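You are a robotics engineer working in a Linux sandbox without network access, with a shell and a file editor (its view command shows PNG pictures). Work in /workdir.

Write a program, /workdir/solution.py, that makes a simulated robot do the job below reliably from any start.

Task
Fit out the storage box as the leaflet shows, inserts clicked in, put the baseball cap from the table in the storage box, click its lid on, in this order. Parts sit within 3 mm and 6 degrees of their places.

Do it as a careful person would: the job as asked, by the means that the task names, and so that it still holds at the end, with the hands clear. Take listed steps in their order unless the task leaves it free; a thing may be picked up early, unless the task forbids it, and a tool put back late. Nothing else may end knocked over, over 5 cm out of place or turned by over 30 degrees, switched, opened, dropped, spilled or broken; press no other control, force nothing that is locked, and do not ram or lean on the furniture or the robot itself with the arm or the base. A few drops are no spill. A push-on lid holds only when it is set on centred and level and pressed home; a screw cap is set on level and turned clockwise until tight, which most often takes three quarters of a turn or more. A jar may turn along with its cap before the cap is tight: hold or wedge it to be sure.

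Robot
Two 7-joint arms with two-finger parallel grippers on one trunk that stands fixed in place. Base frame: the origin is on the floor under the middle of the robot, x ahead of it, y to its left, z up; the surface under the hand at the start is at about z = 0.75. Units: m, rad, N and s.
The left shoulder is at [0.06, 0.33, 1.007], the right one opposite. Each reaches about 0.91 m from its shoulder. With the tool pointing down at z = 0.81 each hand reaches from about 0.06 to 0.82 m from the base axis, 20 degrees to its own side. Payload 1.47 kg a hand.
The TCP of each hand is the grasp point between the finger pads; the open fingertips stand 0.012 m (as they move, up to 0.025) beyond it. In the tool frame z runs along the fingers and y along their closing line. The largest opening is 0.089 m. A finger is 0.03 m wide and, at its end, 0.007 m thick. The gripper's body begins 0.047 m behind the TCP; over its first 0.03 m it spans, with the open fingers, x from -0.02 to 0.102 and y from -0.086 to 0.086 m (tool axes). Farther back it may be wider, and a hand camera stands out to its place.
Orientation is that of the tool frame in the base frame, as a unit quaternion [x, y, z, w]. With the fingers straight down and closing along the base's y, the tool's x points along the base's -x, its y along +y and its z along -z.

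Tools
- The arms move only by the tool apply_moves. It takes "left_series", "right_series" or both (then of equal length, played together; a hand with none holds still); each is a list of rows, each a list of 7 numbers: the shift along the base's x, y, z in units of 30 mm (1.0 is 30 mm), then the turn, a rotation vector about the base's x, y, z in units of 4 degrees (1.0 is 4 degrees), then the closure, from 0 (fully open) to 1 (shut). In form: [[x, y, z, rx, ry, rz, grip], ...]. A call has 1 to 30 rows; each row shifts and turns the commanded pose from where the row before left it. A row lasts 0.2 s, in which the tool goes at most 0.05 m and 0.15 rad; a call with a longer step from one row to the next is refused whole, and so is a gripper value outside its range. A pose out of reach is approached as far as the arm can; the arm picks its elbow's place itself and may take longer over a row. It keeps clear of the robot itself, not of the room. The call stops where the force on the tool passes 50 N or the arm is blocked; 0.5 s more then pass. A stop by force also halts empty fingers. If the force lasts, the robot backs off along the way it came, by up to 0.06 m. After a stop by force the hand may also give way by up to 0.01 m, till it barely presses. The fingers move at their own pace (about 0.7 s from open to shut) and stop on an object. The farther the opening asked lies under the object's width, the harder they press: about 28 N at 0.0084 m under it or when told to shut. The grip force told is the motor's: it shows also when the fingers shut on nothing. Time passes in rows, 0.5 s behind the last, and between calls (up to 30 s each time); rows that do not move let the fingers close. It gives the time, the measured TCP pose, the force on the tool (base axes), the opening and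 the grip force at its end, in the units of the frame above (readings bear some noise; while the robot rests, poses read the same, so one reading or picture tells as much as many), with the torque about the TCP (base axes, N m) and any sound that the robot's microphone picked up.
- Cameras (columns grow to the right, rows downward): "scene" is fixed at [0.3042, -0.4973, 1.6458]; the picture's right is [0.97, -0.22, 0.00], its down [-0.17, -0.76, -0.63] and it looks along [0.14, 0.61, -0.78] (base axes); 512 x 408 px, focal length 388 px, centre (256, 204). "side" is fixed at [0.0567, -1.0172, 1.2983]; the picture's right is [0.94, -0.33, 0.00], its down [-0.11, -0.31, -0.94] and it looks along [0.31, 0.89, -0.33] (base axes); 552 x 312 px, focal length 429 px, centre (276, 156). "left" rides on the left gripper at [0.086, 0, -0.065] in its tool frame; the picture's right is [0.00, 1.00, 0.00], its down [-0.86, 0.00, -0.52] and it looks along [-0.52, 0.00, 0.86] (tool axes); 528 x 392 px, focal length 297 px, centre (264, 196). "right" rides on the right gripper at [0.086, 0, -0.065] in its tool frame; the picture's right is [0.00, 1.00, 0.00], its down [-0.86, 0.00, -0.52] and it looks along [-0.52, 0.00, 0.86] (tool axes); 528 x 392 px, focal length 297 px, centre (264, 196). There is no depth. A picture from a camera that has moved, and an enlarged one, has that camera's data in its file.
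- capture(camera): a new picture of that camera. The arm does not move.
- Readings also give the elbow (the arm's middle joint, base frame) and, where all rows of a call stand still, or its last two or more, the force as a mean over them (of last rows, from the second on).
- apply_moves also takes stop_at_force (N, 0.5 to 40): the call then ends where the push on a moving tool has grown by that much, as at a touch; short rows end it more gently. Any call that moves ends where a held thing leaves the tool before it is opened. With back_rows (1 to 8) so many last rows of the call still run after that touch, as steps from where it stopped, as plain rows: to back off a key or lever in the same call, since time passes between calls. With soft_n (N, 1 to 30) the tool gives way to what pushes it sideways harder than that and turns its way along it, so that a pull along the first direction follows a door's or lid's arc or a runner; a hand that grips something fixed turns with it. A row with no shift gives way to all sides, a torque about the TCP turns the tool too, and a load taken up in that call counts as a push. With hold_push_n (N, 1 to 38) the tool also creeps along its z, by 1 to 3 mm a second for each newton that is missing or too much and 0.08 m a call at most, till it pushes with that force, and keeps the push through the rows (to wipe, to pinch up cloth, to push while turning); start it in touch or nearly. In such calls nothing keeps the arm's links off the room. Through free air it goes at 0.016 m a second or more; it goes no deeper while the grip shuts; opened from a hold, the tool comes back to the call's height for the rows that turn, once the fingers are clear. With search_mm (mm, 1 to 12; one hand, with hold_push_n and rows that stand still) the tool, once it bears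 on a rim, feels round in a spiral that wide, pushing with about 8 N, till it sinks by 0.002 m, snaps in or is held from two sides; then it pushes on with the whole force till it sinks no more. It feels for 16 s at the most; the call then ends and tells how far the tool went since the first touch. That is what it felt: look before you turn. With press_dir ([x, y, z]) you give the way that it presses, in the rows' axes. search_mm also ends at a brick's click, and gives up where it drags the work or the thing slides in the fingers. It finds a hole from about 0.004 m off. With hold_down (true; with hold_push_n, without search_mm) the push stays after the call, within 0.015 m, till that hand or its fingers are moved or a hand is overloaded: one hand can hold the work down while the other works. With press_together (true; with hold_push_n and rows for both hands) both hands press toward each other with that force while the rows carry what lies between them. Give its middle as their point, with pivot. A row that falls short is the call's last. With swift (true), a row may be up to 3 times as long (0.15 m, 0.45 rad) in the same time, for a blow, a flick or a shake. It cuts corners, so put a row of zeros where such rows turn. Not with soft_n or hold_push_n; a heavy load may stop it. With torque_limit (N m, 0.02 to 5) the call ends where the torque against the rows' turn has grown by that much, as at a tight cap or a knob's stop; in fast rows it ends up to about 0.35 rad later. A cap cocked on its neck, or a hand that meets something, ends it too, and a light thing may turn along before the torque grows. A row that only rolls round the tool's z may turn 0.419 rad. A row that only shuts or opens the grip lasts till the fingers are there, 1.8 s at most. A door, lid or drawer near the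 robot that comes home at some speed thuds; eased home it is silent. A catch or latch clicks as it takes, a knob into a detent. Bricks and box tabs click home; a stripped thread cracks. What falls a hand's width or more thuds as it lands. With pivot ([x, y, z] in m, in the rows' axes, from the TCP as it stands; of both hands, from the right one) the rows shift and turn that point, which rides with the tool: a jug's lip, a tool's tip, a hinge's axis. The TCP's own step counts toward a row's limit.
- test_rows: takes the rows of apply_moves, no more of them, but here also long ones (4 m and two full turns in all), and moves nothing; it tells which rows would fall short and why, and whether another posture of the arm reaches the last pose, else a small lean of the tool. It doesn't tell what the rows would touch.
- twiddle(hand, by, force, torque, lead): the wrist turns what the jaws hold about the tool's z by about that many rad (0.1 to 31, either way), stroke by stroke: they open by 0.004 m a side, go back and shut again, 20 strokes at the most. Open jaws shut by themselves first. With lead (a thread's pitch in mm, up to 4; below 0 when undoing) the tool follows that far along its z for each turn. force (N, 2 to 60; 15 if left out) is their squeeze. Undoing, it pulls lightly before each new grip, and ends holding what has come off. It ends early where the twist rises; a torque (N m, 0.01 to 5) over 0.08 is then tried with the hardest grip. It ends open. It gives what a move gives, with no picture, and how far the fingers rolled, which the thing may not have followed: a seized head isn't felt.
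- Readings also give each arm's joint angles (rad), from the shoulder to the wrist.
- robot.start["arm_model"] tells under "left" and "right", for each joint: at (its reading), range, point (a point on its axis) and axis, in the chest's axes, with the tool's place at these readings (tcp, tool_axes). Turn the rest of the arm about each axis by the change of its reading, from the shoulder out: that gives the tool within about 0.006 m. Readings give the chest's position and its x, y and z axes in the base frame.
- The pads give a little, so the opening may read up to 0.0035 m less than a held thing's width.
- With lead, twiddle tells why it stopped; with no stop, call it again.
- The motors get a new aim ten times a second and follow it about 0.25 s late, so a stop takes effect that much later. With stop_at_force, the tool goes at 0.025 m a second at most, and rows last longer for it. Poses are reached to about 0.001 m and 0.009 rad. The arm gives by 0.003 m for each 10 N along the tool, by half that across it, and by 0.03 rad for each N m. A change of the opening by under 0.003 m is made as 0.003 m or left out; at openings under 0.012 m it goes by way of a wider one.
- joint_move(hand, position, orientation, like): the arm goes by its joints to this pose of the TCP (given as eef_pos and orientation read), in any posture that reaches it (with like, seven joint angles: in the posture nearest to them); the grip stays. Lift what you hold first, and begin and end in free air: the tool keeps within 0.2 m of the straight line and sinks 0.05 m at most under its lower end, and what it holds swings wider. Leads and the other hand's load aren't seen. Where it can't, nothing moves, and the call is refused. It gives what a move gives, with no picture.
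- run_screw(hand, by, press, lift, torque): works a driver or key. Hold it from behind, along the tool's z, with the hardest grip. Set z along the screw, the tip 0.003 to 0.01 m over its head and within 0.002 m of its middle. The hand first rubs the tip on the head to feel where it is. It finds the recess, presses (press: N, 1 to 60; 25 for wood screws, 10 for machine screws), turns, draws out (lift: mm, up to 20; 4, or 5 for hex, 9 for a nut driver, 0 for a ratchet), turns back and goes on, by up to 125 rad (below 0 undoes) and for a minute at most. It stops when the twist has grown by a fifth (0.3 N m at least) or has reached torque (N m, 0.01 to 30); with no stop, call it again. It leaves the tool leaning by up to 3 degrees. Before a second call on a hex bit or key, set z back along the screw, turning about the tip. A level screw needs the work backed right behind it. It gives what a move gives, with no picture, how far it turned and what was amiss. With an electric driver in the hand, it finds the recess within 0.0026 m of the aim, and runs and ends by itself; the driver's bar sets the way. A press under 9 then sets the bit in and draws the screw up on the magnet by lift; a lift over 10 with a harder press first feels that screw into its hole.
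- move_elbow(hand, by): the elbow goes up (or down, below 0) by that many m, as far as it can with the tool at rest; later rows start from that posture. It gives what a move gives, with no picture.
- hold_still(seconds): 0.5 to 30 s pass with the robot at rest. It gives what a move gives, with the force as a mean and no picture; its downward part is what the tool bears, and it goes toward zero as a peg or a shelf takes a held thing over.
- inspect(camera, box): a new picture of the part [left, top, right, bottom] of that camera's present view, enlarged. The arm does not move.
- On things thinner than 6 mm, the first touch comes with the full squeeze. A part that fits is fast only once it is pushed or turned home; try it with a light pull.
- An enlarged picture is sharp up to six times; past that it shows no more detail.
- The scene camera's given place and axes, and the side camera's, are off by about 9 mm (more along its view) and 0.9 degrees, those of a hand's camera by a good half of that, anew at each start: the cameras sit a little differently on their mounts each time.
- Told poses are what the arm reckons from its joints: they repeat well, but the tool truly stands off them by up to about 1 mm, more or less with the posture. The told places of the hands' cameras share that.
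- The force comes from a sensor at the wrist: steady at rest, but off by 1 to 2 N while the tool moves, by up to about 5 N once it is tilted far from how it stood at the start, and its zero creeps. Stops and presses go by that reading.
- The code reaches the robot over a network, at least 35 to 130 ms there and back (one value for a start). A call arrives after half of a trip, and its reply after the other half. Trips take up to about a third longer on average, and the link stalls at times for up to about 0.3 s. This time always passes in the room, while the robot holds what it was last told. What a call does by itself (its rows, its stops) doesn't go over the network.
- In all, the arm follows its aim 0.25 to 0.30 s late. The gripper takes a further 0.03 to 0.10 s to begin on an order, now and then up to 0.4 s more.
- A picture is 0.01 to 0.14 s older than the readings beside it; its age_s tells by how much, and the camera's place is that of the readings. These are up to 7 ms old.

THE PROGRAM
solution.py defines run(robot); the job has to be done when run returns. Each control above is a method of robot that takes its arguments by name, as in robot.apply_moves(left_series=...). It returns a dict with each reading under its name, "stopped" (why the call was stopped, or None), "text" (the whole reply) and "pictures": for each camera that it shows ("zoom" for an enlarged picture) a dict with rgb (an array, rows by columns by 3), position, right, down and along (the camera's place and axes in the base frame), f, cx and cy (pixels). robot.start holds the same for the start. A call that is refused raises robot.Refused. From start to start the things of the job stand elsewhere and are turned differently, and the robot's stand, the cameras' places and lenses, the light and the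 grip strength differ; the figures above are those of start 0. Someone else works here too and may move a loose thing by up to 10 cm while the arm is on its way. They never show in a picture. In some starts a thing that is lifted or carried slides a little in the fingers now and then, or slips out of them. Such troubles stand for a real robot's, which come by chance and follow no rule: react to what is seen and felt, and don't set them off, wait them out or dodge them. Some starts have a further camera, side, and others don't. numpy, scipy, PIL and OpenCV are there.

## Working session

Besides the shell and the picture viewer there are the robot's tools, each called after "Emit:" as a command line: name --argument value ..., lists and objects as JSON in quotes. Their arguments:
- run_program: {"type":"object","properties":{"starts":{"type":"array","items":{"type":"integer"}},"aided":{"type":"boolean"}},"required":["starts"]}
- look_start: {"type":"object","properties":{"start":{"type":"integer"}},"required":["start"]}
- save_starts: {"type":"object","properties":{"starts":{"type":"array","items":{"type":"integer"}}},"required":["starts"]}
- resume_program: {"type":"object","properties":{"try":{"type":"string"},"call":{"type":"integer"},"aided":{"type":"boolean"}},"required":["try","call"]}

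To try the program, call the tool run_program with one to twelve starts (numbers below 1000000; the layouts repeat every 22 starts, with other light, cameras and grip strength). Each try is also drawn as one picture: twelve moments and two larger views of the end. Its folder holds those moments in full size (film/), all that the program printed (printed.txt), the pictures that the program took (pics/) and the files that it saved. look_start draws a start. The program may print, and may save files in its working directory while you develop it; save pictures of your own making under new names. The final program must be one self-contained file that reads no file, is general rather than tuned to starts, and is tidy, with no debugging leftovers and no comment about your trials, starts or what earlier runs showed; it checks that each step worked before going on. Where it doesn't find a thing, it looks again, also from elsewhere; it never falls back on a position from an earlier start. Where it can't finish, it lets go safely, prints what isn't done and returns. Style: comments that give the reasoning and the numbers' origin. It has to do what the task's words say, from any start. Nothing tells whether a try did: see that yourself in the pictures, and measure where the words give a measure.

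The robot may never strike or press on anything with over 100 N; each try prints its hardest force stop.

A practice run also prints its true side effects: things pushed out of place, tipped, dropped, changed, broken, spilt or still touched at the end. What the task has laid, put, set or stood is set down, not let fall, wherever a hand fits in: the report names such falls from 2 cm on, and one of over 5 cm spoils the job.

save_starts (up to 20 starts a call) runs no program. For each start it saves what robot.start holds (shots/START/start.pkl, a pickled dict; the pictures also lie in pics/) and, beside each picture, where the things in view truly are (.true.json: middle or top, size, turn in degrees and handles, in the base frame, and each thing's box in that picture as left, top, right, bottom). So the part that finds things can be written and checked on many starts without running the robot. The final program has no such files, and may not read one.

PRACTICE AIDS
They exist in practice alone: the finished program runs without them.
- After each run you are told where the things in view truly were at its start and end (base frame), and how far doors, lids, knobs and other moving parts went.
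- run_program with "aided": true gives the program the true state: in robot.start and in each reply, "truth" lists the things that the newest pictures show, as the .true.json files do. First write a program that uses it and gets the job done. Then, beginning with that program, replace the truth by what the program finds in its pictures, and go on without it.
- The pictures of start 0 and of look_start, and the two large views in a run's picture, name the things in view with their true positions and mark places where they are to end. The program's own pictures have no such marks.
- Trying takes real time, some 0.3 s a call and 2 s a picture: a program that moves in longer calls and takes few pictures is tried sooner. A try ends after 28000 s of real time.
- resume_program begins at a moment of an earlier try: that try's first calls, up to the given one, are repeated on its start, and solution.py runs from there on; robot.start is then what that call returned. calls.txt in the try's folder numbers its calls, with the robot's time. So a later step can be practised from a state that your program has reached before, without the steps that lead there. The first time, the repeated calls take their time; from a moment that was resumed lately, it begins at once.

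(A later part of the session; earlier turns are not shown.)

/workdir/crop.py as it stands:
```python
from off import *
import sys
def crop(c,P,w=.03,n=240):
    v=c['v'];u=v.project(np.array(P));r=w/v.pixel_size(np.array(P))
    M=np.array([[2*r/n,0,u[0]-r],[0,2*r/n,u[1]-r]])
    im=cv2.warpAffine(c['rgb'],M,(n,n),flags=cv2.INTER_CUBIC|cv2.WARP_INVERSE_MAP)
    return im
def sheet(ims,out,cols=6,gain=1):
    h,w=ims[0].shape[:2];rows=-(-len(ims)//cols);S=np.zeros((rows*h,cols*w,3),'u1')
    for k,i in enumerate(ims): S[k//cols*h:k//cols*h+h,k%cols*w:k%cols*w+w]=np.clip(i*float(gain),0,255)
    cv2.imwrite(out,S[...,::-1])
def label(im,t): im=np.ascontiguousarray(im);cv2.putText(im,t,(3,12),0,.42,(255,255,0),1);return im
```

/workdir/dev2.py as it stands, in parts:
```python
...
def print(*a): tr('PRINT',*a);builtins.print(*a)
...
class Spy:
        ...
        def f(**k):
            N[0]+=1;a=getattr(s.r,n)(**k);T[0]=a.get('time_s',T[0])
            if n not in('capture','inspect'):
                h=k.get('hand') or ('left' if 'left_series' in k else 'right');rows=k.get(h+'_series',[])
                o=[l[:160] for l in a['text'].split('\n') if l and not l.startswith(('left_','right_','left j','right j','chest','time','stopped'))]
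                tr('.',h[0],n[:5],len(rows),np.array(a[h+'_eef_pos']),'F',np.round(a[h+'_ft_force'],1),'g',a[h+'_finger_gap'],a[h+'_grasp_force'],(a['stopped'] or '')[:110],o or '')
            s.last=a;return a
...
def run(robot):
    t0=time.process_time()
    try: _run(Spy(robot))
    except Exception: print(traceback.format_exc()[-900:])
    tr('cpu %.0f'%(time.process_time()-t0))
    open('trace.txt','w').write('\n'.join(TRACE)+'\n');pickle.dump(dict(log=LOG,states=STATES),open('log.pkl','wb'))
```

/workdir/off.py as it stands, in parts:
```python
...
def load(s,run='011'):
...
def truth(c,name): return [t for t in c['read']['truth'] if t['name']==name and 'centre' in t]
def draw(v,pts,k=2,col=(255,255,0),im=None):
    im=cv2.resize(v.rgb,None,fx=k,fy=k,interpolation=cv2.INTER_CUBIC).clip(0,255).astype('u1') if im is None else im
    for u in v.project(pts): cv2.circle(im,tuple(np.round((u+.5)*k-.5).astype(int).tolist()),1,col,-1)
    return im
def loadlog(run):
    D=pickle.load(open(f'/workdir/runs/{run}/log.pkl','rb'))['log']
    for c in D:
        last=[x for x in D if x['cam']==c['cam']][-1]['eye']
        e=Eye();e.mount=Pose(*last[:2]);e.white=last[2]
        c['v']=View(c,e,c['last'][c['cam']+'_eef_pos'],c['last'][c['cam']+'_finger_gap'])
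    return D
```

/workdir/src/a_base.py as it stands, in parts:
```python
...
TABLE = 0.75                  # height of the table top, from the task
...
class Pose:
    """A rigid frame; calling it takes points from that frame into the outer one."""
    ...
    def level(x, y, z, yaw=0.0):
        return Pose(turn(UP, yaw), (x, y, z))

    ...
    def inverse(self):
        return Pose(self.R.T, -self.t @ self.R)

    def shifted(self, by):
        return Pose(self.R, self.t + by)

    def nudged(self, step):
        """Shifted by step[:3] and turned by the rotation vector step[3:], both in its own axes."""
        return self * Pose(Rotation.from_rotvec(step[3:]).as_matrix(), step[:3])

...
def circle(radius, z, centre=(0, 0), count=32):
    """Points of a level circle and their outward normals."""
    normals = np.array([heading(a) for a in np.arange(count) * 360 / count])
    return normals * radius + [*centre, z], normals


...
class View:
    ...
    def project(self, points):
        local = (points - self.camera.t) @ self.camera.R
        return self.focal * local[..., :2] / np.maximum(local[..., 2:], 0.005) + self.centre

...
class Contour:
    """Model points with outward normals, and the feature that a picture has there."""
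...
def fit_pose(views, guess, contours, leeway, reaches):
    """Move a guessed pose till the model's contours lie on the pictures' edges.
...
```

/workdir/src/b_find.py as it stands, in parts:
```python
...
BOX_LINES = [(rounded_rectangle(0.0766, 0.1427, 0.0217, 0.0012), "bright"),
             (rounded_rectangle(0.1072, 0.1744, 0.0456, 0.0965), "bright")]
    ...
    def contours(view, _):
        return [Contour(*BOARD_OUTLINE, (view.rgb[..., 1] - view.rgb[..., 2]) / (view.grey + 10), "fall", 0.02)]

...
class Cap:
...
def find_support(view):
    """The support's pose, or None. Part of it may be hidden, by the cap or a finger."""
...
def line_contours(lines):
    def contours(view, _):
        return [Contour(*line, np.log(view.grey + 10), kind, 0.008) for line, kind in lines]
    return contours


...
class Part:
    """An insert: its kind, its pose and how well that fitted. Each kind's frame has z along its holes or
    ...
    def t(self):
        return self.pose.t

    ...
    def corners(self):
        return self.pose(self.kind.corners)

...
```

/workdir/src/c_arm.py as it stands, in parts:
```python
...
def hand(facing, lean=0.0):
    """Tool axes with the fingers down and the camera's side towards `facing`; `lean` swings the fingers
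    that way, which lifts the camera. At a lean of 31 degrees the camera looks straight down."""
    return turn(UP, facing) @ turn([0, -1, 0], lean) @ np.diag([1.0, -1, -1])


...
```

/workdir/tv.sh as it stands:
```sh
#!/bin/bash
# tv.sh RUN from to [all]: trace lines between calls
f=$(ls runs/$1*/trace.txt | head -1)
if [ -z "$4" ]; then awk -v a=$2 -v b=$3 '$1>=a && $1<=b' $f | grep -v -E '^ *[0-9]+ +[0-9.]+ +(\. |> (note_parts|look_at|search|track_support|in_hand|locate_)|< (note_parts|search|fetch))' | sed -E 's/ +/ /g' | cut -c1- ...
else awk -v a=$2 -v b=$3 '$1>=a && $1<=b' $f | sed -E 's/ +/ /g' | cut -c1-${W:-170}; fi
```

```bash
cd /workdir; W=200 ./tv.sh 025_start9 0 400 | head -120
```

```text
 0 0.0 ==== step 0 looking over the table
 0 0.0 > survey
 0 0.0 > repose P([0.42 0.55 1.02] yaw 30.0 tilt 160.0)
 2 4.8 > repose P([ 0.3797 -0.36 1.0697] yaw 0.0 tilt 148.8)
 5 9.3 PIC 0 right age box [0.457, 0.298, 0.8] y-90.0 t0; support [0.4, 0.08, 0.779] y91.0 t0; im rest [0.294, -0.309, 0.768] y-45.0 t0; ar ring [0.272, -0.2, 0.766] y-92.0 t0; capsule [0.408, -0.244,
 5 9.3 > repose P([ 0.4097 -0.12 1.0697] yaw 0.0 tilt 148.8)
 8 12.4 PIC 1 right 
 8 12.4 > repose P([ 0.36 -0.58 1.02] yaw -40.0 tilt 160.0)
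 10 15.9 > repose P([0.4597 0. 1.0697] yaw 0.0 tilt 148.8)
 13 19.4 PIC 2 left er roll [0.522, -0.807, 0.776] yNone tNone; roller [0.515, -0.858, 0.776] y82.0 t0; sponge [0.69, -0.685, 0.766] yNone t0.782
 13 19.4 > repose P([0.5397 0.3 1.0697] yaw 0.0 tilt 148.8)
 16 22.3 PIC 3 left leaflet [0.878, 0.434, 0.883] y-93.0 t0
 16 22.3 > repose P([0.4136 0.2984 1.0297] yaw 0.0 tilt 148.8)
 19 27.6 PIC 4 left 
 19 27.6 > repose P([0.5942 0.0515 1.0097] yaw 0.0 tilt 148.8)
 22 33.0 PIC 5 left 
 22 33.0 ==== step 1 laying in the crown support
 22 33.0 > place_support
 22 33.0 > fetch Support
 22 33.0 > seek Support
 22 33.0 > repose P([0.3628 0.0629 1.0097] yaw 0.0 tilt 148.8)
 25 35.7 PIC 6 left 
 25 35.7 < seek SupportP([0.3989 0.0787 0.7566] yaw 90.6 tilt 0.6)0.00
 25 35.7 > pick left SupportP([0.3989 0.0787 0.7566] yaw 90.6 tilt 0.6)0.00 Grip(lean 0 face 90 open 0.020 seats True) .
 26 37.8 > repose P([0.3594 0.0333 0.96 ] yaw -179.4 tilt 180.0)
 29 44.1 PIC 7 left 
 36 54.8 < pick P([-0.04 0.045 0.0426] yaw 90.0 tilt 180.0)
 36 54.8 > repose P([0.4949 0.3439 0.96 ] yaw -0.1 tilt 180.0)
 39 59.3 PIC 8 left support [0.456, 0.3, 0.894] y-90.0 t7; all cap [0.668, 0.043, 0.764] yNone t0.79
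 39 59.3 < in_hand P([-0.0317 0.042 0.0498] yaw 90.8 tilt 170.2)
 41 65.8 > touch 0.0240
 44 69.4 < touch True
 44 69.4 PRINT laying in the crown support: the support doesn't go down to the box's floor
 44 69.4 > recover
 44 69.4 > set_down left P([0.3603 0.0345 0.8006] yaw -179.1 tilt 180.0) 0.0200
 45 71.6 > repose P([0.3603 0.0345 0.96 ] yaw -179.1 tilt 180.0)
 50 81.1 > touch 0.0240
 60 93.0 < touch False
 60 93.0 > release left 0.0200
 67 102.2 > place_support
 67 102.2 > fetch Support
 67 102.2 > seek Support
 67 102.2 > repose P([0.3586 0.0787 1.0097] yaw 0.0 tilt 148.8)
 70 107.9 PIC 9 left age box [0.454, 0.298, 0.8] y-90.0 t0
 70 107.9 < seek SupportP([0.3983 0.0778 0.7565] yaw 91.1 tilt 0.6)0.00
 70 107.9 > pick left SupportP([0.3983 0.0778 0.7565] yaw 91.1 tilt 0.6)0.00 Grip(lean 0 face 90 open 0.020 seats True) .
 71 109.6 > repose P([0.3592 0.032 0.96 ] yaw -178.9 tilt 180.0)
 74 115.9 PIC 10 left 
 80 125.5 < pick P([-0.04 0.045 0.0426] yaw 90.0 tilt 180.0)
 80 125.5 > repose P([0.4949 0.3439 0.96 ] yaw -0.1 tilt 180.0)
 83 130.1 PIC 11 left support [0.456, 0.3, 0.904] y-90.0 t0
 83 130.1 < in_hand P([-0.0393 0.0446 0.0427] yaw 89.4 tilt 179.3)
 90 141.1 > touch 0.0240
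 93 145.9 < touch True
 93 145.9 > release left 0.0110
 95 149.1 ==== step 2 centring the crown support
 95 149.1 > centre_support
 97 152.3 > repose P([0.4145 0.299 1.0097] yaw 0.0 tilt 148.8)
 100 154.9 PIC 12 left support [0.455, 0.301, 0.774] y-90.0 t0
 101 154.9 PIC 13 left 
 101 154.9 PRINT centre [-0.0009 0.0008 -0. ] 0.6 -0.2590224126037697
 101 154.9 ==== step 3 fitting a brim rest
 101 154.9 > insert Rest [0 -0.0980]
 101 154.9 > fetch Rest
 101 154.9 > seek Rest
 101 154.9 > repose P([0.42 0.55 1.02] yaw 30.0 tilt 160.0)
 103 159.2 > repose P([ 0.3319 -0.3132 0.96 ] yaw 0.0 tilt 178.9)
 106 162.1 PIC 14 right 
 106 162.1 < seek RestP([ 0.2905 -0.3083 0.762 ] yaw -46.6 tilt 9.0)1.00
 106 162.1 > pick left RestP([ 0.2905 -0.3083 0.762 ] yaw -46.6 tilt 9.0)1.00 Grip(lean 15 face 0 open 0.048 seats True) .
 107 163.7 > repose P([ 0.36 -0.58 1.02] yaw -40.0 tilt 160.0)
 110 167.5 > repose P([ 0.2861 -0.3037 0.96 ] yaw -46.6 tilt 165.0)
 113 173.7 PIC 15 left 
 118 182.2 < pick P([0.001 0. 0.0208] yaw 0.0 tilt 165.0)
 118 182.2 > repose P([0.3565 0.3072 0.96 ] yaw -90.3 tilt 164.7)
 121 186.9 PIC 16 left im rest [0.357, 0.298, 0.87] y-90.0 t3
 121 186.9 < in_hand P([0.0024 0.0001 0.0243] yaw -0.1 tilt 162.4)
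 121 186.9 < track_support True
 125 190.4 PIC 17 left im rest [0.356, 0.302, 0.788] y-91.0 t0
 125 190.4 < in_hand P([0.0017 0.0001 0.0248] yaw -0.0 tilt 161.8)
 125 190.4 < track_support True
 129 194.7 > touch 0.0240
 132 200.3 < touch True
 132 200.3 > press 10
 135 202.8 > release left 0.0370
 139 209.2 ==== step 4 fitting a cedar ring
 139 209.2 > insert Ring [0 0.0080]
 139 209.2 > fetch Ring
 139 209.2 > seek Ring
 139 209.2 > repose P([0.42 0.55 1.02] yaw 30.0 tilt 160.0)
 141 213.0 > repose P([ 0.3101 -0.1988 0.96 ] yaw 0.0 tilt 178.9)
 144 216.5 PIC 18 right im rest [0.357, 0.302, 0.765] y-90.0 t0
 144 216.5 < seek RingP([ 0.2703 -0.1999 0.7639] yaw -0.8 tilt 1.6)1.00
 144 216.5 > pick left RingP([ 0.2703 -0.1999 0.7639] yaw -0.8 tilt 1.6)1.00 Grip(lean 25 face -75 open 0.053 seats True) .
 145 218.3 > repose P([ 0.36 -0.58 1.02] yaw -40.0 tilt 160.0)
 148 222.5 > repose P([ 0.2693 -0.1961 0.96 ] yaw -75.0 tilt 155.0)
 151 227.2 PIC 19 left 
 159 238.8 < pick P([-0.0051 0. 0.0202] yaw -0.0 tilt 155.0)
 159 238.8 > repose P([0.4582 0.3013 0.96 ] yaw -0.4 tilt 155.0)
 162 242.3 PIC 20 left ar ring [0.462, 0.301, 0.871] y-12.0 t0
 162 242.3 < in_hand P([-0.0062 0.0001 0.0201] yaw -0.0 tilt 155.2)
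 162 242.3 < track_support True
 167 247.7 PIC 21 left ar ring [0.463, 0.302, 0.786] y-12.0 t1; ar ring [0.407, -0.331, 0.763] y-1.0 t16
 167 247.7 < in_hand P([-0.0057 0. 0.0198] yaw -0.0 tilt 154.7)
 167 247.7 < track_support True
 168 249.1 > touch 0.0240
 171 254.4 < touch True
 171 254.4 > press 28
 176 258.6 > release left 0.0420
 178 262.2 > push_home [0.4634 0.3016 0.7704] [[ 0.9659 -0.0015 0.2588]
 184 269.1 > touch 0.0200
 187 273.7 < touch True
 187 273.7 > press 46
 195 282.4 ==== step 5 fitting a cedar ring
 195 282.4 > insert Ring [0 0.0920]
 195 282.4 > fetch Ring
 195 282.4 > seek Ring
 195 282.4 > repose P([0.42 0.55 1.02] yaw 30.0 tilt 160.0)
 197 285.4 > repose P([ 0.4063 -0.3314 0.96 ] yaw 0.0 tilt 163.9)
 200 288.1 PIC 22 right ar ring [0.464, 0.301, 0.763] y-10.0 t0
```

```bash
cd /workdir; W=230 ./tv.sh 025_start9 36 66 all; ls runs/025_start9 runs/025_start9/film; cat runs/025_start9/calls.txt | sed -n 38,46p | cut -c1-200
```

```text
 36 54.8 . l apply 7 [0.3428 0.0251 0.9607] F [-0.2 -0.4 -1.5] g 0.004 26.0 
 36 54.8 < pick P([-0.04 0.045 0.0426] yaw 90.0 tilt 180.0)
 36 54.8 < fetch P([-0.04 0.045 0.0426] yaw 90.0 tilt 180.0)
 36 54.8 > repose P([0.4949 0.3439 0.96 ] yaw -0.1 tilt 180.0)
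 37 58.1 . l joint 0 [0.4953 0.3441 0.9597] F [ 0. -0.4 -1. ] g 0.004 26.0 
 38 59.3 . l apply 3 [0.4947 0.3441 0.9258] F [ 0.2 -0.3 -1. ] g 0.004 26.3 
 39 59.3 PIC 8 left support [0.456, 0.3, 0.894] y-90.0 t7; all cap [0.668, 0.043, 0.764] yNone t0.79
 39 59.3 > in_hand . Support P([-0.04 0.045 0.0426] yaw 90.0 tilt 180.0)
 39 59.3 < in_hand P([-0.0317 0.042 0.0498] yaw 90.8 tilt 170.2)
 40 60.8 . l apply 3 [0.4932 0.3356 0.9166] F [-0.3 -0.3 -1.7] g 0.004 25.7 
 41 65.8 . l apply 22 [0.4933 0.3362 0.814 ] F [ 0.3 -0.5 -0.7] g 0.004 26.5 
 41 65.8 > touch 0.0240
 42 67.4 . l apply 17 [0.4937 0.336 0.8104] F [ 0.2 -0.9 -0.1] g 0.004 26.1 stopped in row 5 (left hand): the force on the tool changed by as much as was asked; the commanded pose now li 
 43 68.6 . l apply 3 [0.4933 0.3359 0.8091] F [1. 0.3 1.4] g 0.004 25.6 
 44 69.4 . l apply 1 [0.4928 0.3363 0.8092] F [ 0.5 -1. 0.9] g 0.0045 25.9 
 44 69.4 < touch True
 44 69.4 PRINT laying in the crown support: the support doesn't go down to the box's floor
 44 69.4 > recover
 44 69.4 > set_down left P([0.3603 0.0345 0.8006] yaw -179.1 tilt 180.0) 0.0200
 45 71.6 . l apply 8 [0.4929 0.3363 0.9591] F [ 0.6 -0.5 -1.9] g 0.004 25.5 
 45 71.6 > repose P([0.3603 0.0345 0.96 ] yaw -179.1 tilt 180.0)
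 46 75.1 . l joint 0 [0.3602 0.0344 0.9598] F [-0.2 -0.2 -1.1] g 0.004 25.6 
 47 76.7 . l apply 5 [0.3598 0.0349 0.8503] F [ 0.2 -0.2 -1.3] g 0.004 25.9 
 48 79.1 . l apply 9 [0.3611 0.0345 0.8142] F [-0.9 -0.3 3.1] g 0.004 26.0 
 49 80.1 . l apply 2 [0.361 0.0343 0.8141] F [ 0.4 -0.9 4.4] g 0.004 25.6 
 50 81.1 . l apply 2 [0.3608 0.0343 0.8128] F [ 0.2 -0.4 5.2] g 0.004 26.3 
 50 81.1 > touch 0.0240
 51 82.7 . l apply 17 [0.3599 0.0344 0.8097] F [-0.5 -0.4 2.1] g 0.004 26.4 stopped in row 5 (left hand): the force on the tool changed by as much as was asked; the commanded pose now li 
 52 83.8 . l apply 3 [0.3602 0.0341 0.8095] F [-1.2 0. 3.8] g 0.004 25.7 
 53 85.0 . l apply 14 [0.3603 0.0344 0.8095] F [ 0.3 -0.7 1.1] g 0.004 25.2 stopped in row 3 (left hand): the force on the tool changed by as much as was asked; the commanded pose now li 
 54 86.2 . l apply 3 [0.36 0.0342 0.8094] F [-1. 0.7 4.2] g 0.004 26.1 
 55 87.4 . l apply 14 [0.3604 0.0341 0.8096] F [0.5 0. 0.4] g 0.004 25.5 stopped in row 3 (left hand): the force on the tool changed by as much as was asked; the commanded pose now li 
 56 88.6 . l apply 3 [0.36 0.0347 0.8092] F [-0.5 -0.4 3.1] g 0.004 26.4 
 57 89.6 . l apply 14 [0.3603 0.0352 0.8093] F [ 0.1 -0.8 0.5] g 0.004 26.3 stopped in row 2 (left hand): the force on the tool changed by as much as was asked; the commanded pose now li 
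 58 90.8 . l apply 3 [0.3602 0.0348 0.8094] F [0.2 0.5 3.4] g 0.004 26.1 
 59 91.9 . l apply 14 [0.3604 0.0349 0.8094] F [ 0.4 -0.4 0.2] g 0.004 25.8 stopped in row 3 (left hand): the force on the tool changed by as much as was asked; the commanded pose now li 
 60 93.0 . l apply 3 [0.36 0.0343 0.8091] F [-0.1 0.2 5.1] g 0.004 26.2 
 60 93.0 < touch False
 60 93.0 > release left 0.0200
 61 94.5 . l apply 1 [0.3596 0.0344 0.809 ] F [ 0. -0.5 0. ] g 0.02 0.1 
 62 96.7 . l apply 8 [0.3591 0.035 0.8524] F [-0.2 -0.4 -0.1] g 0.02 0.1 
 63 97.7 . l apply 1 [0.3591 0.0349 0.852 ] F [-0.2 -0.3 -0.2] g 0.0259 0.0 
 64 99.5 . l apply 6 [0.3593 0.0346 0.9602] F [ 0.4 -0.2 0. ] g 0.0259 0.2 
 65 100.6 . l apply 1 [0.3594 0.0345 0.9601] F [ 0.5 -0.2 0.2] g 0.0888 0.2 
 66 101.4 . r apply 1 [ 0.3606 -0.5791 1.0204] F [0. 0.3 0.5] g 0.0888 0.0 
runs/025_start9:
calls.txt
film
film.png
log.pkl
pics
printed.txt
solution.py
trace.txt

runs/025_start9/film:
00_0s.png
01_27s.png
02_48s.png
03_75s.png
04_98s.png
05_121s.png
06_154s.png
07_180s.png
08_225s.png
09_281s.png
10_331s.png
11_403s.png
38 59.3 s apply_moves
39 59.3 s capture
40 60.8 s apply_moves
41 65.8 s apply_moves
42 67.4 s apply_moves
43 68.6 s apply_moves
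44 69.4 s apply_moves
45 71.6 s apply_moves
46 75.1 s joint_move
```

```bash
cd /workdir; W=200 ./tv.sh 025_start2 100 520 | grep -v repose | head -150
```

```text
 103 164.1 PIC 16 left ar ring [0.442, -0.002, 0.766] y151.0 t0
 103 164.1 PRINT fitting a cedar ring: the cedar ring is no longer where it was
 103 164.1 > recover
 108 170.3 > insert Ring [0 0.0080]
 108 170.3 > fetch Ring
 108 170.3 > seek Ring
 113 178.6 PIC 17 right ar ring [0.508, -0.238, 0.766] y-157.0 t0
 113 178.6 < seek RingP([ 0.5077 -0.2372 0.7656] yaw 0.8 tilt 3.3)0.87
 113 178.6 > pick left RingP([ 0.5077 -0.2372 0.7656] yaw 0.8 tilt 3.3)0.87 Grip(lean 25 face -45 open 0.053 seats True) .
 120 189.8 PIC 18 left 
 126 198.4 PRINT fitting a cedar ring: what the left hand held has slipped out
 126 198.4 > recover
 131 204.7 > insert Ring [0 0.0080]
 131 204.7 > fetch Ring
 131 204.7 > seek Ring
 134 208.4 PIC 19 left ar ring [0.508, -0.238, 0.766] y-154.0 t0; ar ring [0.443, -0.001, 0.766] y151.0 t0
 138 212.6 PIC 20 left 
 138 212.6 < seek RingP([ 0.4434 -0.0009 0.7669] yaw 0.3 tilt 5.0)0.90
 138 212.6 > pick left RingP([ 0.4434 -0.0009 0.7669] yaw 0.3 tilt 5.0)0.90 Grip(lean 25 face -45 open 0.053 seats True) .
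 143 220.1 PIC 21 left 
 149 230.1 < pick P([-0.0051 -0. 0.0202] yaw -0.0 tilt 155.0)
 153 235.9 PIC 22 left ar ring [0.506, -0.243, 0.766] y-154.0 t0; ar ring [0.618, 0.343, 0.871] y-166.0 t0; capsule [0.444, -0.18, 0.768] y-174.0 t90
 153 235.9 < in_hand P([-0.0046 -0. 0.0206] yaw 0.0 tilt 162.7)
 153 235.9 < track_support True
 155 237.7 PIC 23 left capsule [0.536, -0.087, 0.76] y22.0 t90; ar ring [0.618, 0.342, 0.787] y-166.0 t8; e board [0.413, -0.039, 0.754] y-90.0 t0
 155 237.7 < in_hand P([-0.0038 0. 0.0205] yaw 0.1 tilt 154.4)
 155 237.7 < track_support True
 159 243.5 > touch 0.0240
 162 248.9 < touch True
 162 248.9 > press 28
 171 256.8 > release left 0.0420
 173 260.1 > push_home [0.6181 0.345 0.7711] [[ 0.9654 -0.033 0.2587]
 178 266.3 > touch 0.0200
 181 271.0 < touch True
 181 271.0 > press 46
 190 281.4 ==== step 5 fitting a cedar ring
 190 281.4 > insert Ring [0 0.0920]
 190 281.4 > fetch Ring
 190 281.4 > seek Ring
 193 285.5 PIC 24 left ar ring [0.506, -0.243, 0.766] y-154.0 t0; ar ring [0.618, 0.342, 0.763] y-167.0 t0
 197 290.1 PIC 25 left 
 202 299.6 PIC 26 right 
 202 299.6 < seek RingP([ 0.5058 -0.2422 0.7661] yaw -0.0 tilt 3.4)0.90
 202 299.6 > pick left RingP([ 0.5058 -0.2422 0.7661] yaw -0.0 tilt 3.4)0.90 Grip(lean 25 face -45 open 0.053 seats True) .
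 209 311.4 PIC 27 left 
 214 320.3 < pick P([-0.0051 -0. 0.0202] yaw -0.0 tilt 155.0)
 220 328.5 PIC 28 left ar ring [0.702, 0.34, 0.873] y-110.0 t0; capsule [0.446, -0.179, 0.768] y-173.0 t90
 220 328.5 PRINT fitting a cedar ring: the cedar ring is not seen in the hand
 220 328.5 > recover
 220 328.5 > set_down left P([ 0.5054 -0.2386 0.7865] yaw -45.0 tilt 155.0) 0.0530
 225 339.1 > touch 0.0240
 228 344.1 < touch True
 228 344.1 > release left 0.0530
 235 353.6 > insert Ring [0 0.0920]
 235 353.6 > fetch Ring
 235 353.6 > seek Ring
 238 357.4 PIC 29 left ar ring [0.507, -0.243, 0.766] y-153.0 t0; ar ring [0.618, 0.342, 0.763] y-167.0 t0; e board [0.415, -0.038, 0.754] y-89.0 t0
 242 361.6 PIC 30 left 
 247 368.6 PIC 31 right 
 247 368.6 < seek RingP([ 0.5067 -0.2426 0.7663] yaw 1.2 tilt 2.0)0.90
 247 368.6 > pick left RingP([ 0.5067 -0.2426 0.7663] yaw 1.2 tilt 2.0)0.90 Grip(lean 25 face -45 open 0.053 seats True) .
 254 380.5 PIC 32 left 
 259 389.6 < pick P([-0.0051 -0. 0.0202] yaw -0.0 tilt 155.0)
 262 393.0 PIC 33 left ar ring [0.702, 0.339, 0.872] y-110.0 t0
 262 393.0 PRINT fitting a cedar ring: the cedar ring is not seen in the hand
 262 393.0 > recover
 262 393.0 > set_down left P([ 0.5063 -0.2388 0.7865] yaw -45.0 tilt 155.0) 0.0530
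 266 402.6 > touch 0.0240
 269 407.6 < touch True
 269 407.6 > release left 0.0530
 276 416.9 > insert Ring [0 0.0920]
 276 416.9 > fetch Ring
 276 416.9 > seek Ring
 279 420.7 PIC 34 left ar ring [0.506, -0.243, 0.766] y-153.0 t0; ar ring [0.618, 0.342, 0.763] y-167.0 t0
 283 424.9 PIC 35 left 
 288 432.9 PIC 36 right 
 288 432.9 < seek RingP([ 0.5059 -0.2422 0.765 ] yaw -2.7 tilt 1.2)0.88
 288 432.9 > pick left RingP([ 0.5059 -0.2422 0.765 ] yaw -2.7 tilt 1.2)0.88 Grip(lean 25 face -45 open 0.053 seats True) .
 295 444.3 PIC 37 left 
 302 455.4 < pick P([-0.0051 -0. 0.0202] yaw -0.0 tilt 155.0)
 306 459.9 PIC 38 left ar ring [0.7, 0.339, 0.873] y-110.0 t0
 306 459.9 < in_hand P([-0.0058 -0.0001 0.0195] yaw -0.0 tilt 155.9)
 306 459.9 < track_support True
 309 463.2 PIC 39 left ar ring [0.7, 0.339, 0.789] y-110.0 t1; ar ring [0.618, 0.342, 0.763] y-167.0 t0
 309 463.2 < in_hand P([-0.0072 0. 0.0164] yaw -0.0 tilt 155.8)
 309 463.2 < track_support True
 313 468.2 > touch 0.0240
 316 473.7 < touch True
 316 473.7 > press 28
 325 481.6 > release left 0.0420
 327 484.9 > push_home [0.7024 0.3421 0.7711] [[ 0.9653 -0.0357 0.2587]
 333 492.3 > touch 0.0200
 336 497.2 < touch True
 336 497.2 > press 46
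 345 507.3 ==== step 6 fitting a drying capsule
 345 507.3 > insert Capsule [0 -0.0360]
 345 507.3 > fetch Capsule
 345 507.3 > seek Capsule
 350 515.5 PIC 40 right support [0.612, 0.343, 0.774] y-92.0 t0; im rest [0.514, 0.346, 0.765] y88.0 t0; ar ring [0.704, 0.34, 0.763] y-107.0 t0; ar ring [0.62, 0.343, 0.763] y-167.0 t0
 350 515.5 < seek CapsuleP([ 0.5353 -0.0866 0.7604] yaw -152.4 tilt 89.4)1.00
 350 515.5 > set_aside CapsuleP([ 0.5353 -0.0866 0.7604] yaw -152.4 tilt 89.4)1.00 .
 350 515.5 > pick right CapsuleP([ 0.5353 -0.0866 0.7604] yaw -152.4 tilt 89.4)1.00 Grip(lean 0 face 270 open 0.038 seats False) .
 355 522.5 PIC 41 right 
 360 531.5 < pick P([-0.008 0. 0.0167] yaw 0.0 tilt 90.0)
 360 531.5 > set_down right P([0.4821 0.005 0.7846] yaw 38.4 tilt 180.0) 0.0380
 364 537.9 > touch 0.0240
 367 542.8 < touch True
 367 542.8 > release right 0.0380
 369 546.1 > seek Capsule
 375 555.7 PIC 42 left capsule [0.477, 0.0, 0.768] y38.0 t90
 375 555.7 < seek CapsuleP([0.4781 0.0008 0.767 ] yaw 25.6 tilt 89.7)1.00
 375 555.7 > set_aside CapsuleP([0.4781 0.0008 0.767 ] yaw 25.6 tilt 89.7)1.00 .
 375 555.7 > pick left CapsuleP([0.4781 0.0008 0.767 ] yaw 25.6 tilt 89.7)1.00 Grip(lean -25 face 180 open 0.036 seats False) .
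 380 563.2 PIC 43 left 
 386 573.2 < pick P([-0.004 0. 0.0236] yaw 0.0 tilt 115.0)
 386 573.2 > set_down left P([0.4603 0.0123 0.7866] yaw -38.4 tilt 115.0) 0.0360
 389 582.0 > touch 0.0240
 392 587.2 < touch True
 392 587.2 > release left 0.0360
 394 590.5 > seek Capsule
 398 596.5 PIC 44 left capsule [0.474, -0.002, 0.773] y79.0 t180; capsule [0.446, -0.179, 0.768] y-173.0 t90
 398 596.5 < seek CapsuleP([ 0.4752 -0.001 0.7677] yaw -0.1 tilt 1.1)1.00
 398 596.5 > pick left CapsuleP([ 0.4752 -0.001 0.7677] yaw -0.1 tilt 1.1)1.00 Grip(lean 25 face -45 open 0.036 seats True) .
 403 603.4 PIC 45 left 
 408 612.1 < pick P([-0.0058 -0. 0.0257] yaw -0.0 tilt 155.0)
 411 616.8 PIC 46 left capsule [0.576, 0.345, 0.88] y122.0 t180
 411 616.8 < in_hand P([-0.0049 -0. 0.0268] yaw 0.0 tilt 155.1)
 411 616.8 < track_support True
 413 618.4 PIC 47 left capsule [0.577, 0.344, 0.795] y122.0 t180; capsule [0.446, -0.179, 0.768] y-173.0 t90
 413 618.4 < in_hand P([-0.0047 -0.0001 0.0266] yaw 0.0 tilt 154.4)
 413 618.4 < track_support True
 417 623.0 > touch 0.0240
 420 628.9 < touch True
 420 628.9 > press 28
 431 638.5 > release left 0.0250
 433 641.8 > push_home [0.5763 0.3469 0.7849] [[ 0.9655 -0.0308 0.2587]
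 438 647.9 > touch 0.0200
 441 652.8 < touch True
 441 652.8 > press 46
 457 668.7 ==== step 7 fitting a drying capsule
 457 668.7 > insert Capsule [0 0.0500]
 457 668.7 > fetch Capsule
 457 668.7 > seek Capsule
 462 677.8 PIC 48 right capsule [0.577, 0.344, 0.77] y122.0 t180
 462 677.8 < seek CapsuleP([ 0.4454 -0.1785 0.7658] yaw -9.2 tilt 89.2)1.00
 462 677.8 > set_aside CapsuleP([ 0.4454 -0.1785 0.7658] yaw -9.2 tilt 89.2)1.00 .
 462 677.8 > pick right CapsuleP([ 0.4454 -0.1785 0.7658] yaw -9.2 tilt 89.2)1.00 Grip(lean -25 face 0 open 0.036 seats False) .
 467 684.8 PIC 49 right 
 473 694.6 < pick P([-0.004 0. 0.0236] yaw 0.0 tilt 115.0)
 473 694.6 > set_down right P([ 0.4603 -0.0123 0.7866] yaw 38.4 tilt 115.0) 0.0360
```

```bash
cd /workdir; cat > t15.py <<'E'
from crop import *
ims=[]
for run in('025_start2','025_start5','025_start1'):
    D=loadlog(run)
    for k,c in enumerate(D):
        if c['tag']=='insert' and c['last']['left_finger_gap']<.04 and (c['last']['left_finger_gap']<.025 or run[-1]=='2' and k>=28):
            v=c['v'];ims.append(label(crop(c,v.tool((-.005,0,.022)),.045,200),'%s %d z%.3f'%(run[-1],k,v.tool.t[2])))
sheet(ims,'v/inhand.png',7,1.3);print(len(ims))
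E
python3 t15.py
```

```text
22
```

View /workdir/v/inhand.png

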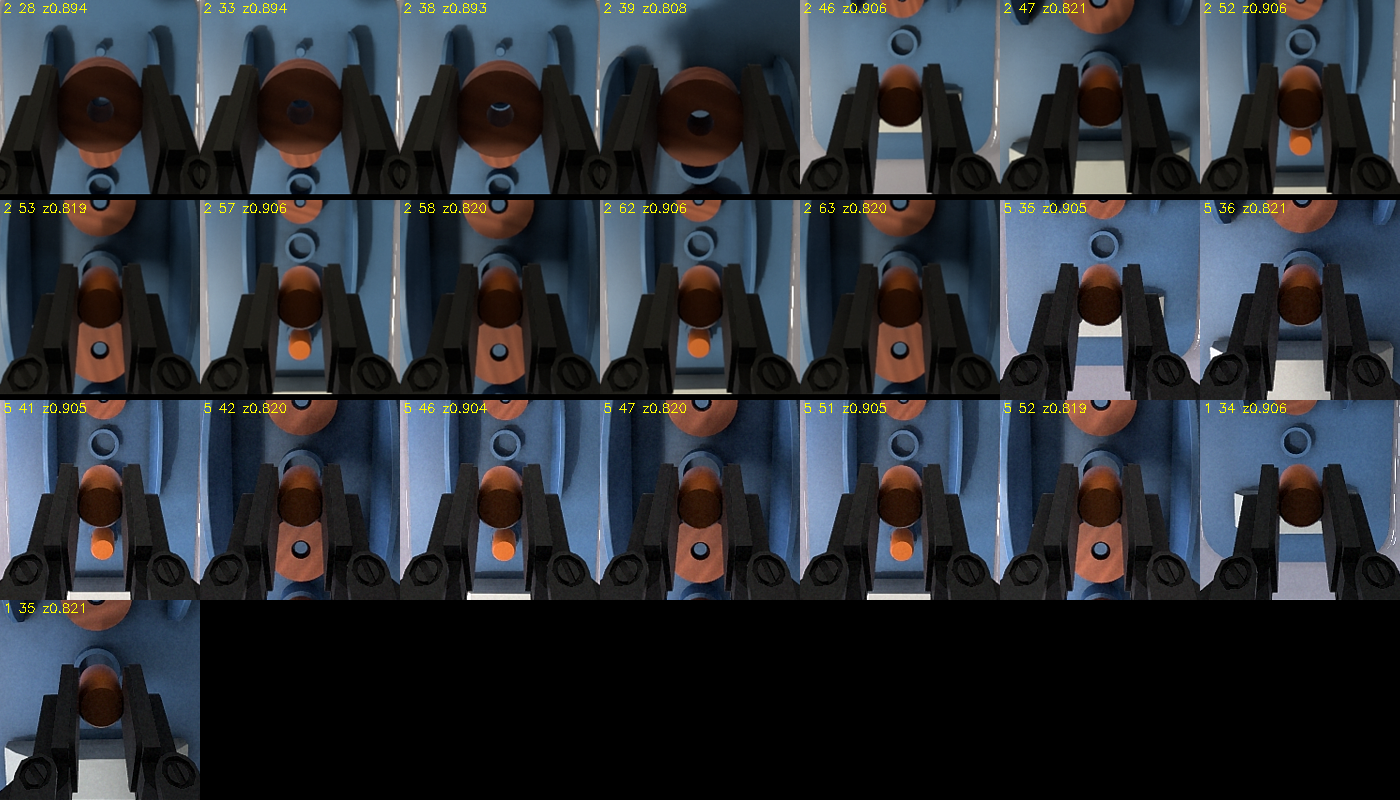

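```bash
cd /workdir; cat > t16.py <<'E'
from crop import *
ims=[]
for run in('025_start1','025_start2','025_start5','025_start9'):
    D=loadlog(run)
    for k,c in enumerate(D):
        if c['tag']=='centre_support':
            v=c['v'];b=truth(c,'storage box')[0];s=truth(c,'crown support')[0]
            sp=find_support(v)
            bx,share,n=fit_pose([v],Pose.level(*sp.t[:2],TABLE,sp.yaw),line_contours(BOX_LINES[1:]),[0.005,0.005,0.001,0,0,2],(6,3,2,2))
            print(run,k,'truth box',b['centre'],b['yaw'],'sup',s['centre'],s['yaw'],'fit box',bx.t*1e3,'sup',sp.t*1e3,round(share,2))
            im=cv2.resize(v.rgb,None,fx=2,fy=2,interpolation=cv2.INTER_CUBIC).clip(0,255).astype('u1')
            ims.append(draw(v,bx(BOX_LINES[1][0][::4]),im=im)[40:760,150:900])
sheet(ims,'v/rim.png',2)
E
python3 t16.py; python3 - <<'E'
import pickle
D=pickle.load(open('/workdir/runs/025_start2/log.pkl','rb'))['log']
print([t for t in D[12]['read']['truth']][:3])
E
```

```text
025_start1 11 truth box [0.663, 0.209, 0.8] -88.0 sup [0.663, 0.21, 0.774] -88.0 fit box [661.67 209.65 752.84] sup [663.12 208.65 752.67] 0.71
[{'name': 'storage box', 'centre': [0.609, 0.342, 0.8], 'size': [0.224, 0.358, 0.1], 'yaw': -92.0, 'tilt': 0, 'foot_top_z': [0.75, 0.85]}, {'name': 'crown support', 'centre': [0.609, 0.343, 0.774], 'size': [0.176, 0.308, 0.042], 'yaw': -92.0, 'tilt': 0, 'foot_top_z': [0.753, 0.795]}, {'name': 'brim rest', 'centre': [0.334, -0.244, 0.768], 'size': [0.11, 0.032, 0.02], 'yaw': -165.0, 'tilt': 0, 'foot_top_z': [0.758, 0.778]}]Traceback (most recent call last):
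  File "/workdir/t16.py", line 12, in <module>
    ims.append(draw(v,bx(BOX_LINES[1][0][::4]),im=im)[40:760,150:900])
               ~~~~^^^^^^^^^^^^^^^^^^^^^^^^^^^^^^^^^^
  File "/workdir/off.py", line 20, in draw
    for u in v.project(pts): cv2.circle(im,tuple(np.round((u+.5)*k-.5).astype(int).tolist()),1,col,-1)
                             ~~~~~~~~~~^^^^^^^^^^^^^^^^^^^^^^^^^^^^^^^^^^^^^^^^^^^^^^^^^^^^^^^^^^^^^^^
cv2.error: OpenCV(4.12.0) :-1: error: (-5:Bad argument) in function 'circle'
> Overload resolution failed:
>  - Can't parse 'center'. Expected sequence length 2, got 168
>  - Can't parse 'center'. Expected sequence length 2, got 168
```

View /workdir/v/rim.png

```text
The path /workdir/v/rim.png does not exist. Please provide a valid path.
```

```bash
cd /workdir; sed -i 's/BOX_LINES\[1\]\[0\]\[::4\]/BOX_LINES[1][0][0][::4]/' t16.py; python3 t16.py
```

```text
025_start1 11 truth box [0.663, 0.209, 0.8] -88.0 sup [0.663, 0.21, 0.774] -88.0 fit box [661.67 209.65 752.84] sup [663.12 208.65 752.67] 0.71
025_start2 10 truth box [0.609, 0.342, 0.8] -92.0 sup [0.609, 0.343, 0.774] -92.0 fit box [607.19 345.06 751.97] sup [609.52 343.76 752.08] 0.51
025_start5 11 truth box [0.62, 0.198, 0.8] -91.0 sup [0.619, 0.2, 0.774] -91.0 fit box [622.89 199.99 752.27] sup [620.23 199.16 751.81] 0.73
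025_start9 13 truth box [0.454, 0.299, 0.8] -90.0 sup [0.455, 0.301, 0.774] -90.0 fit box [453.41 300.91 748.77] sup [454.24 300.04 751.13] 0.6
```

View /workdir/v/rim.png

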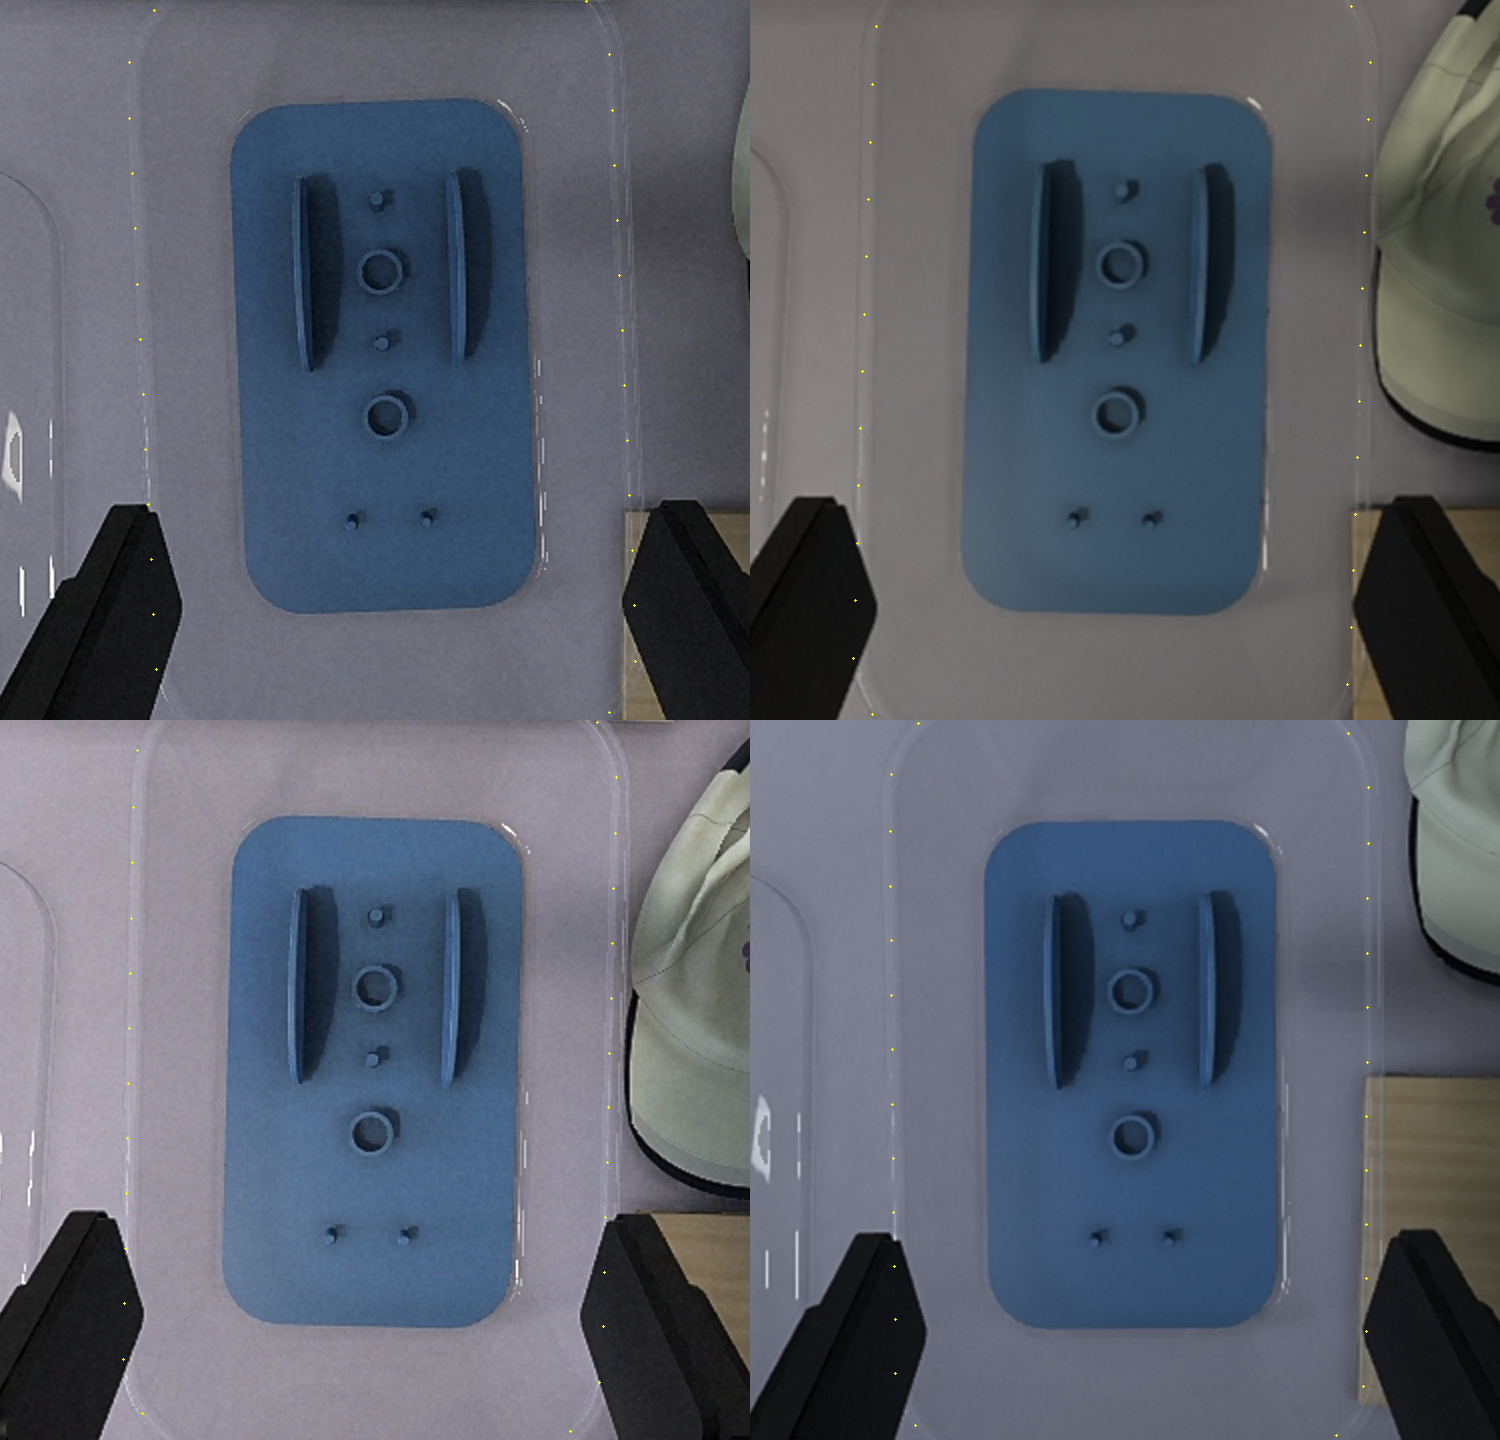

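```bash
cd /workdir
cat > t17.py <<'E'
from crop import *
RIM={Ring:circle(0.0189,0.008,count=40),Capsule:circle(0.00995,0.013,count=32)}
def held_contours(kind):
    return lambda view,pose: kind.contours(view,pose)+[Contour(*RIM[kind],np.log(view.grey+10),'rise',0.02)]
def in_hand(view,kind,held,lee):
    tool=view.tool;fits=[]
    for x,z in product((0,-.006,.006),(0,-.006,.006)):
        p,share,n=fit_pose([view],tool*held.shifted((x,0,z)),held_contours(kind),lee,(8,4,2,2))
        h=tool.inverse()*p
        fits.append((n-1000*np.linalg.norm(h.t-held.t)*1.5,h,share,n))
    return max(fits,key=lambda f:f[0])[1:]
H={Ring:Pose(hand(0,25).T,(-.0051,0,.0202)),Capsule:Pose(hand(0,25).T,(-.0058,0,.0257))}
ims=[]
for run in('025_start2','025_start5','025_start1','025_start9'):
    D=loadlog(run)
    for k,c in enumerate(D):
        g=c['last']['left_finger_gap']
        if c['tag']=='insert' and (g<.025 or .034<g<.04):
            v=c['v'];kind=Capsule if g<.025 else Ring;o=''
            tt=truth(c,kind.name if kind is Ring else 'drying capsule') or [t for t in c['read']['truth'] if kind.name[-4:] in t['name']]
            t=min(tt,key=lambda t:np.linalg.norm(np.subtract(t['centre'],v.tool.t)))
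            for off in ((0,0,0,0,0,0),(.004,0,-.005,0,.1,0),(-.005,0,-.003,0,-.1,0)):
                h,share,n=in_hand(v,kind,H[kind].nudged(np.array(off)),[.003,.001,.003,.5,4,.5])
                p=v.tool*h;o+=' | %s t%4.1f %.2f %d'%(np.round((p.t-t['centre'])*1e3,1),p.tilt,share,n)
                if not any(off): im=draw(v,p(np.r_[kind.corners[::2]]),4);u=v.project(p.t)*4;ims.append(im[int(u[1])-200:int(u[1])+200:2,int(u[0])-200:int(u[0])+200:2])
            print(run[-1],k,kind.__name__[:3],'z%.2f t%s'%(v.tool.t[2],t['tilt']),o)
E
python3 t17.py
```

```text
Traceback (most recent call last):
  File "/workdir/t17.py", line 12, in <module>
    H={Ring:Pose(hand(0,25).T,(-.0051,0,.0202)),Capsule:Pose(hand(0,25).T,(-.0058,0,.0257))}
                 ^^^^
NameError: name 'hand' is not defined
```

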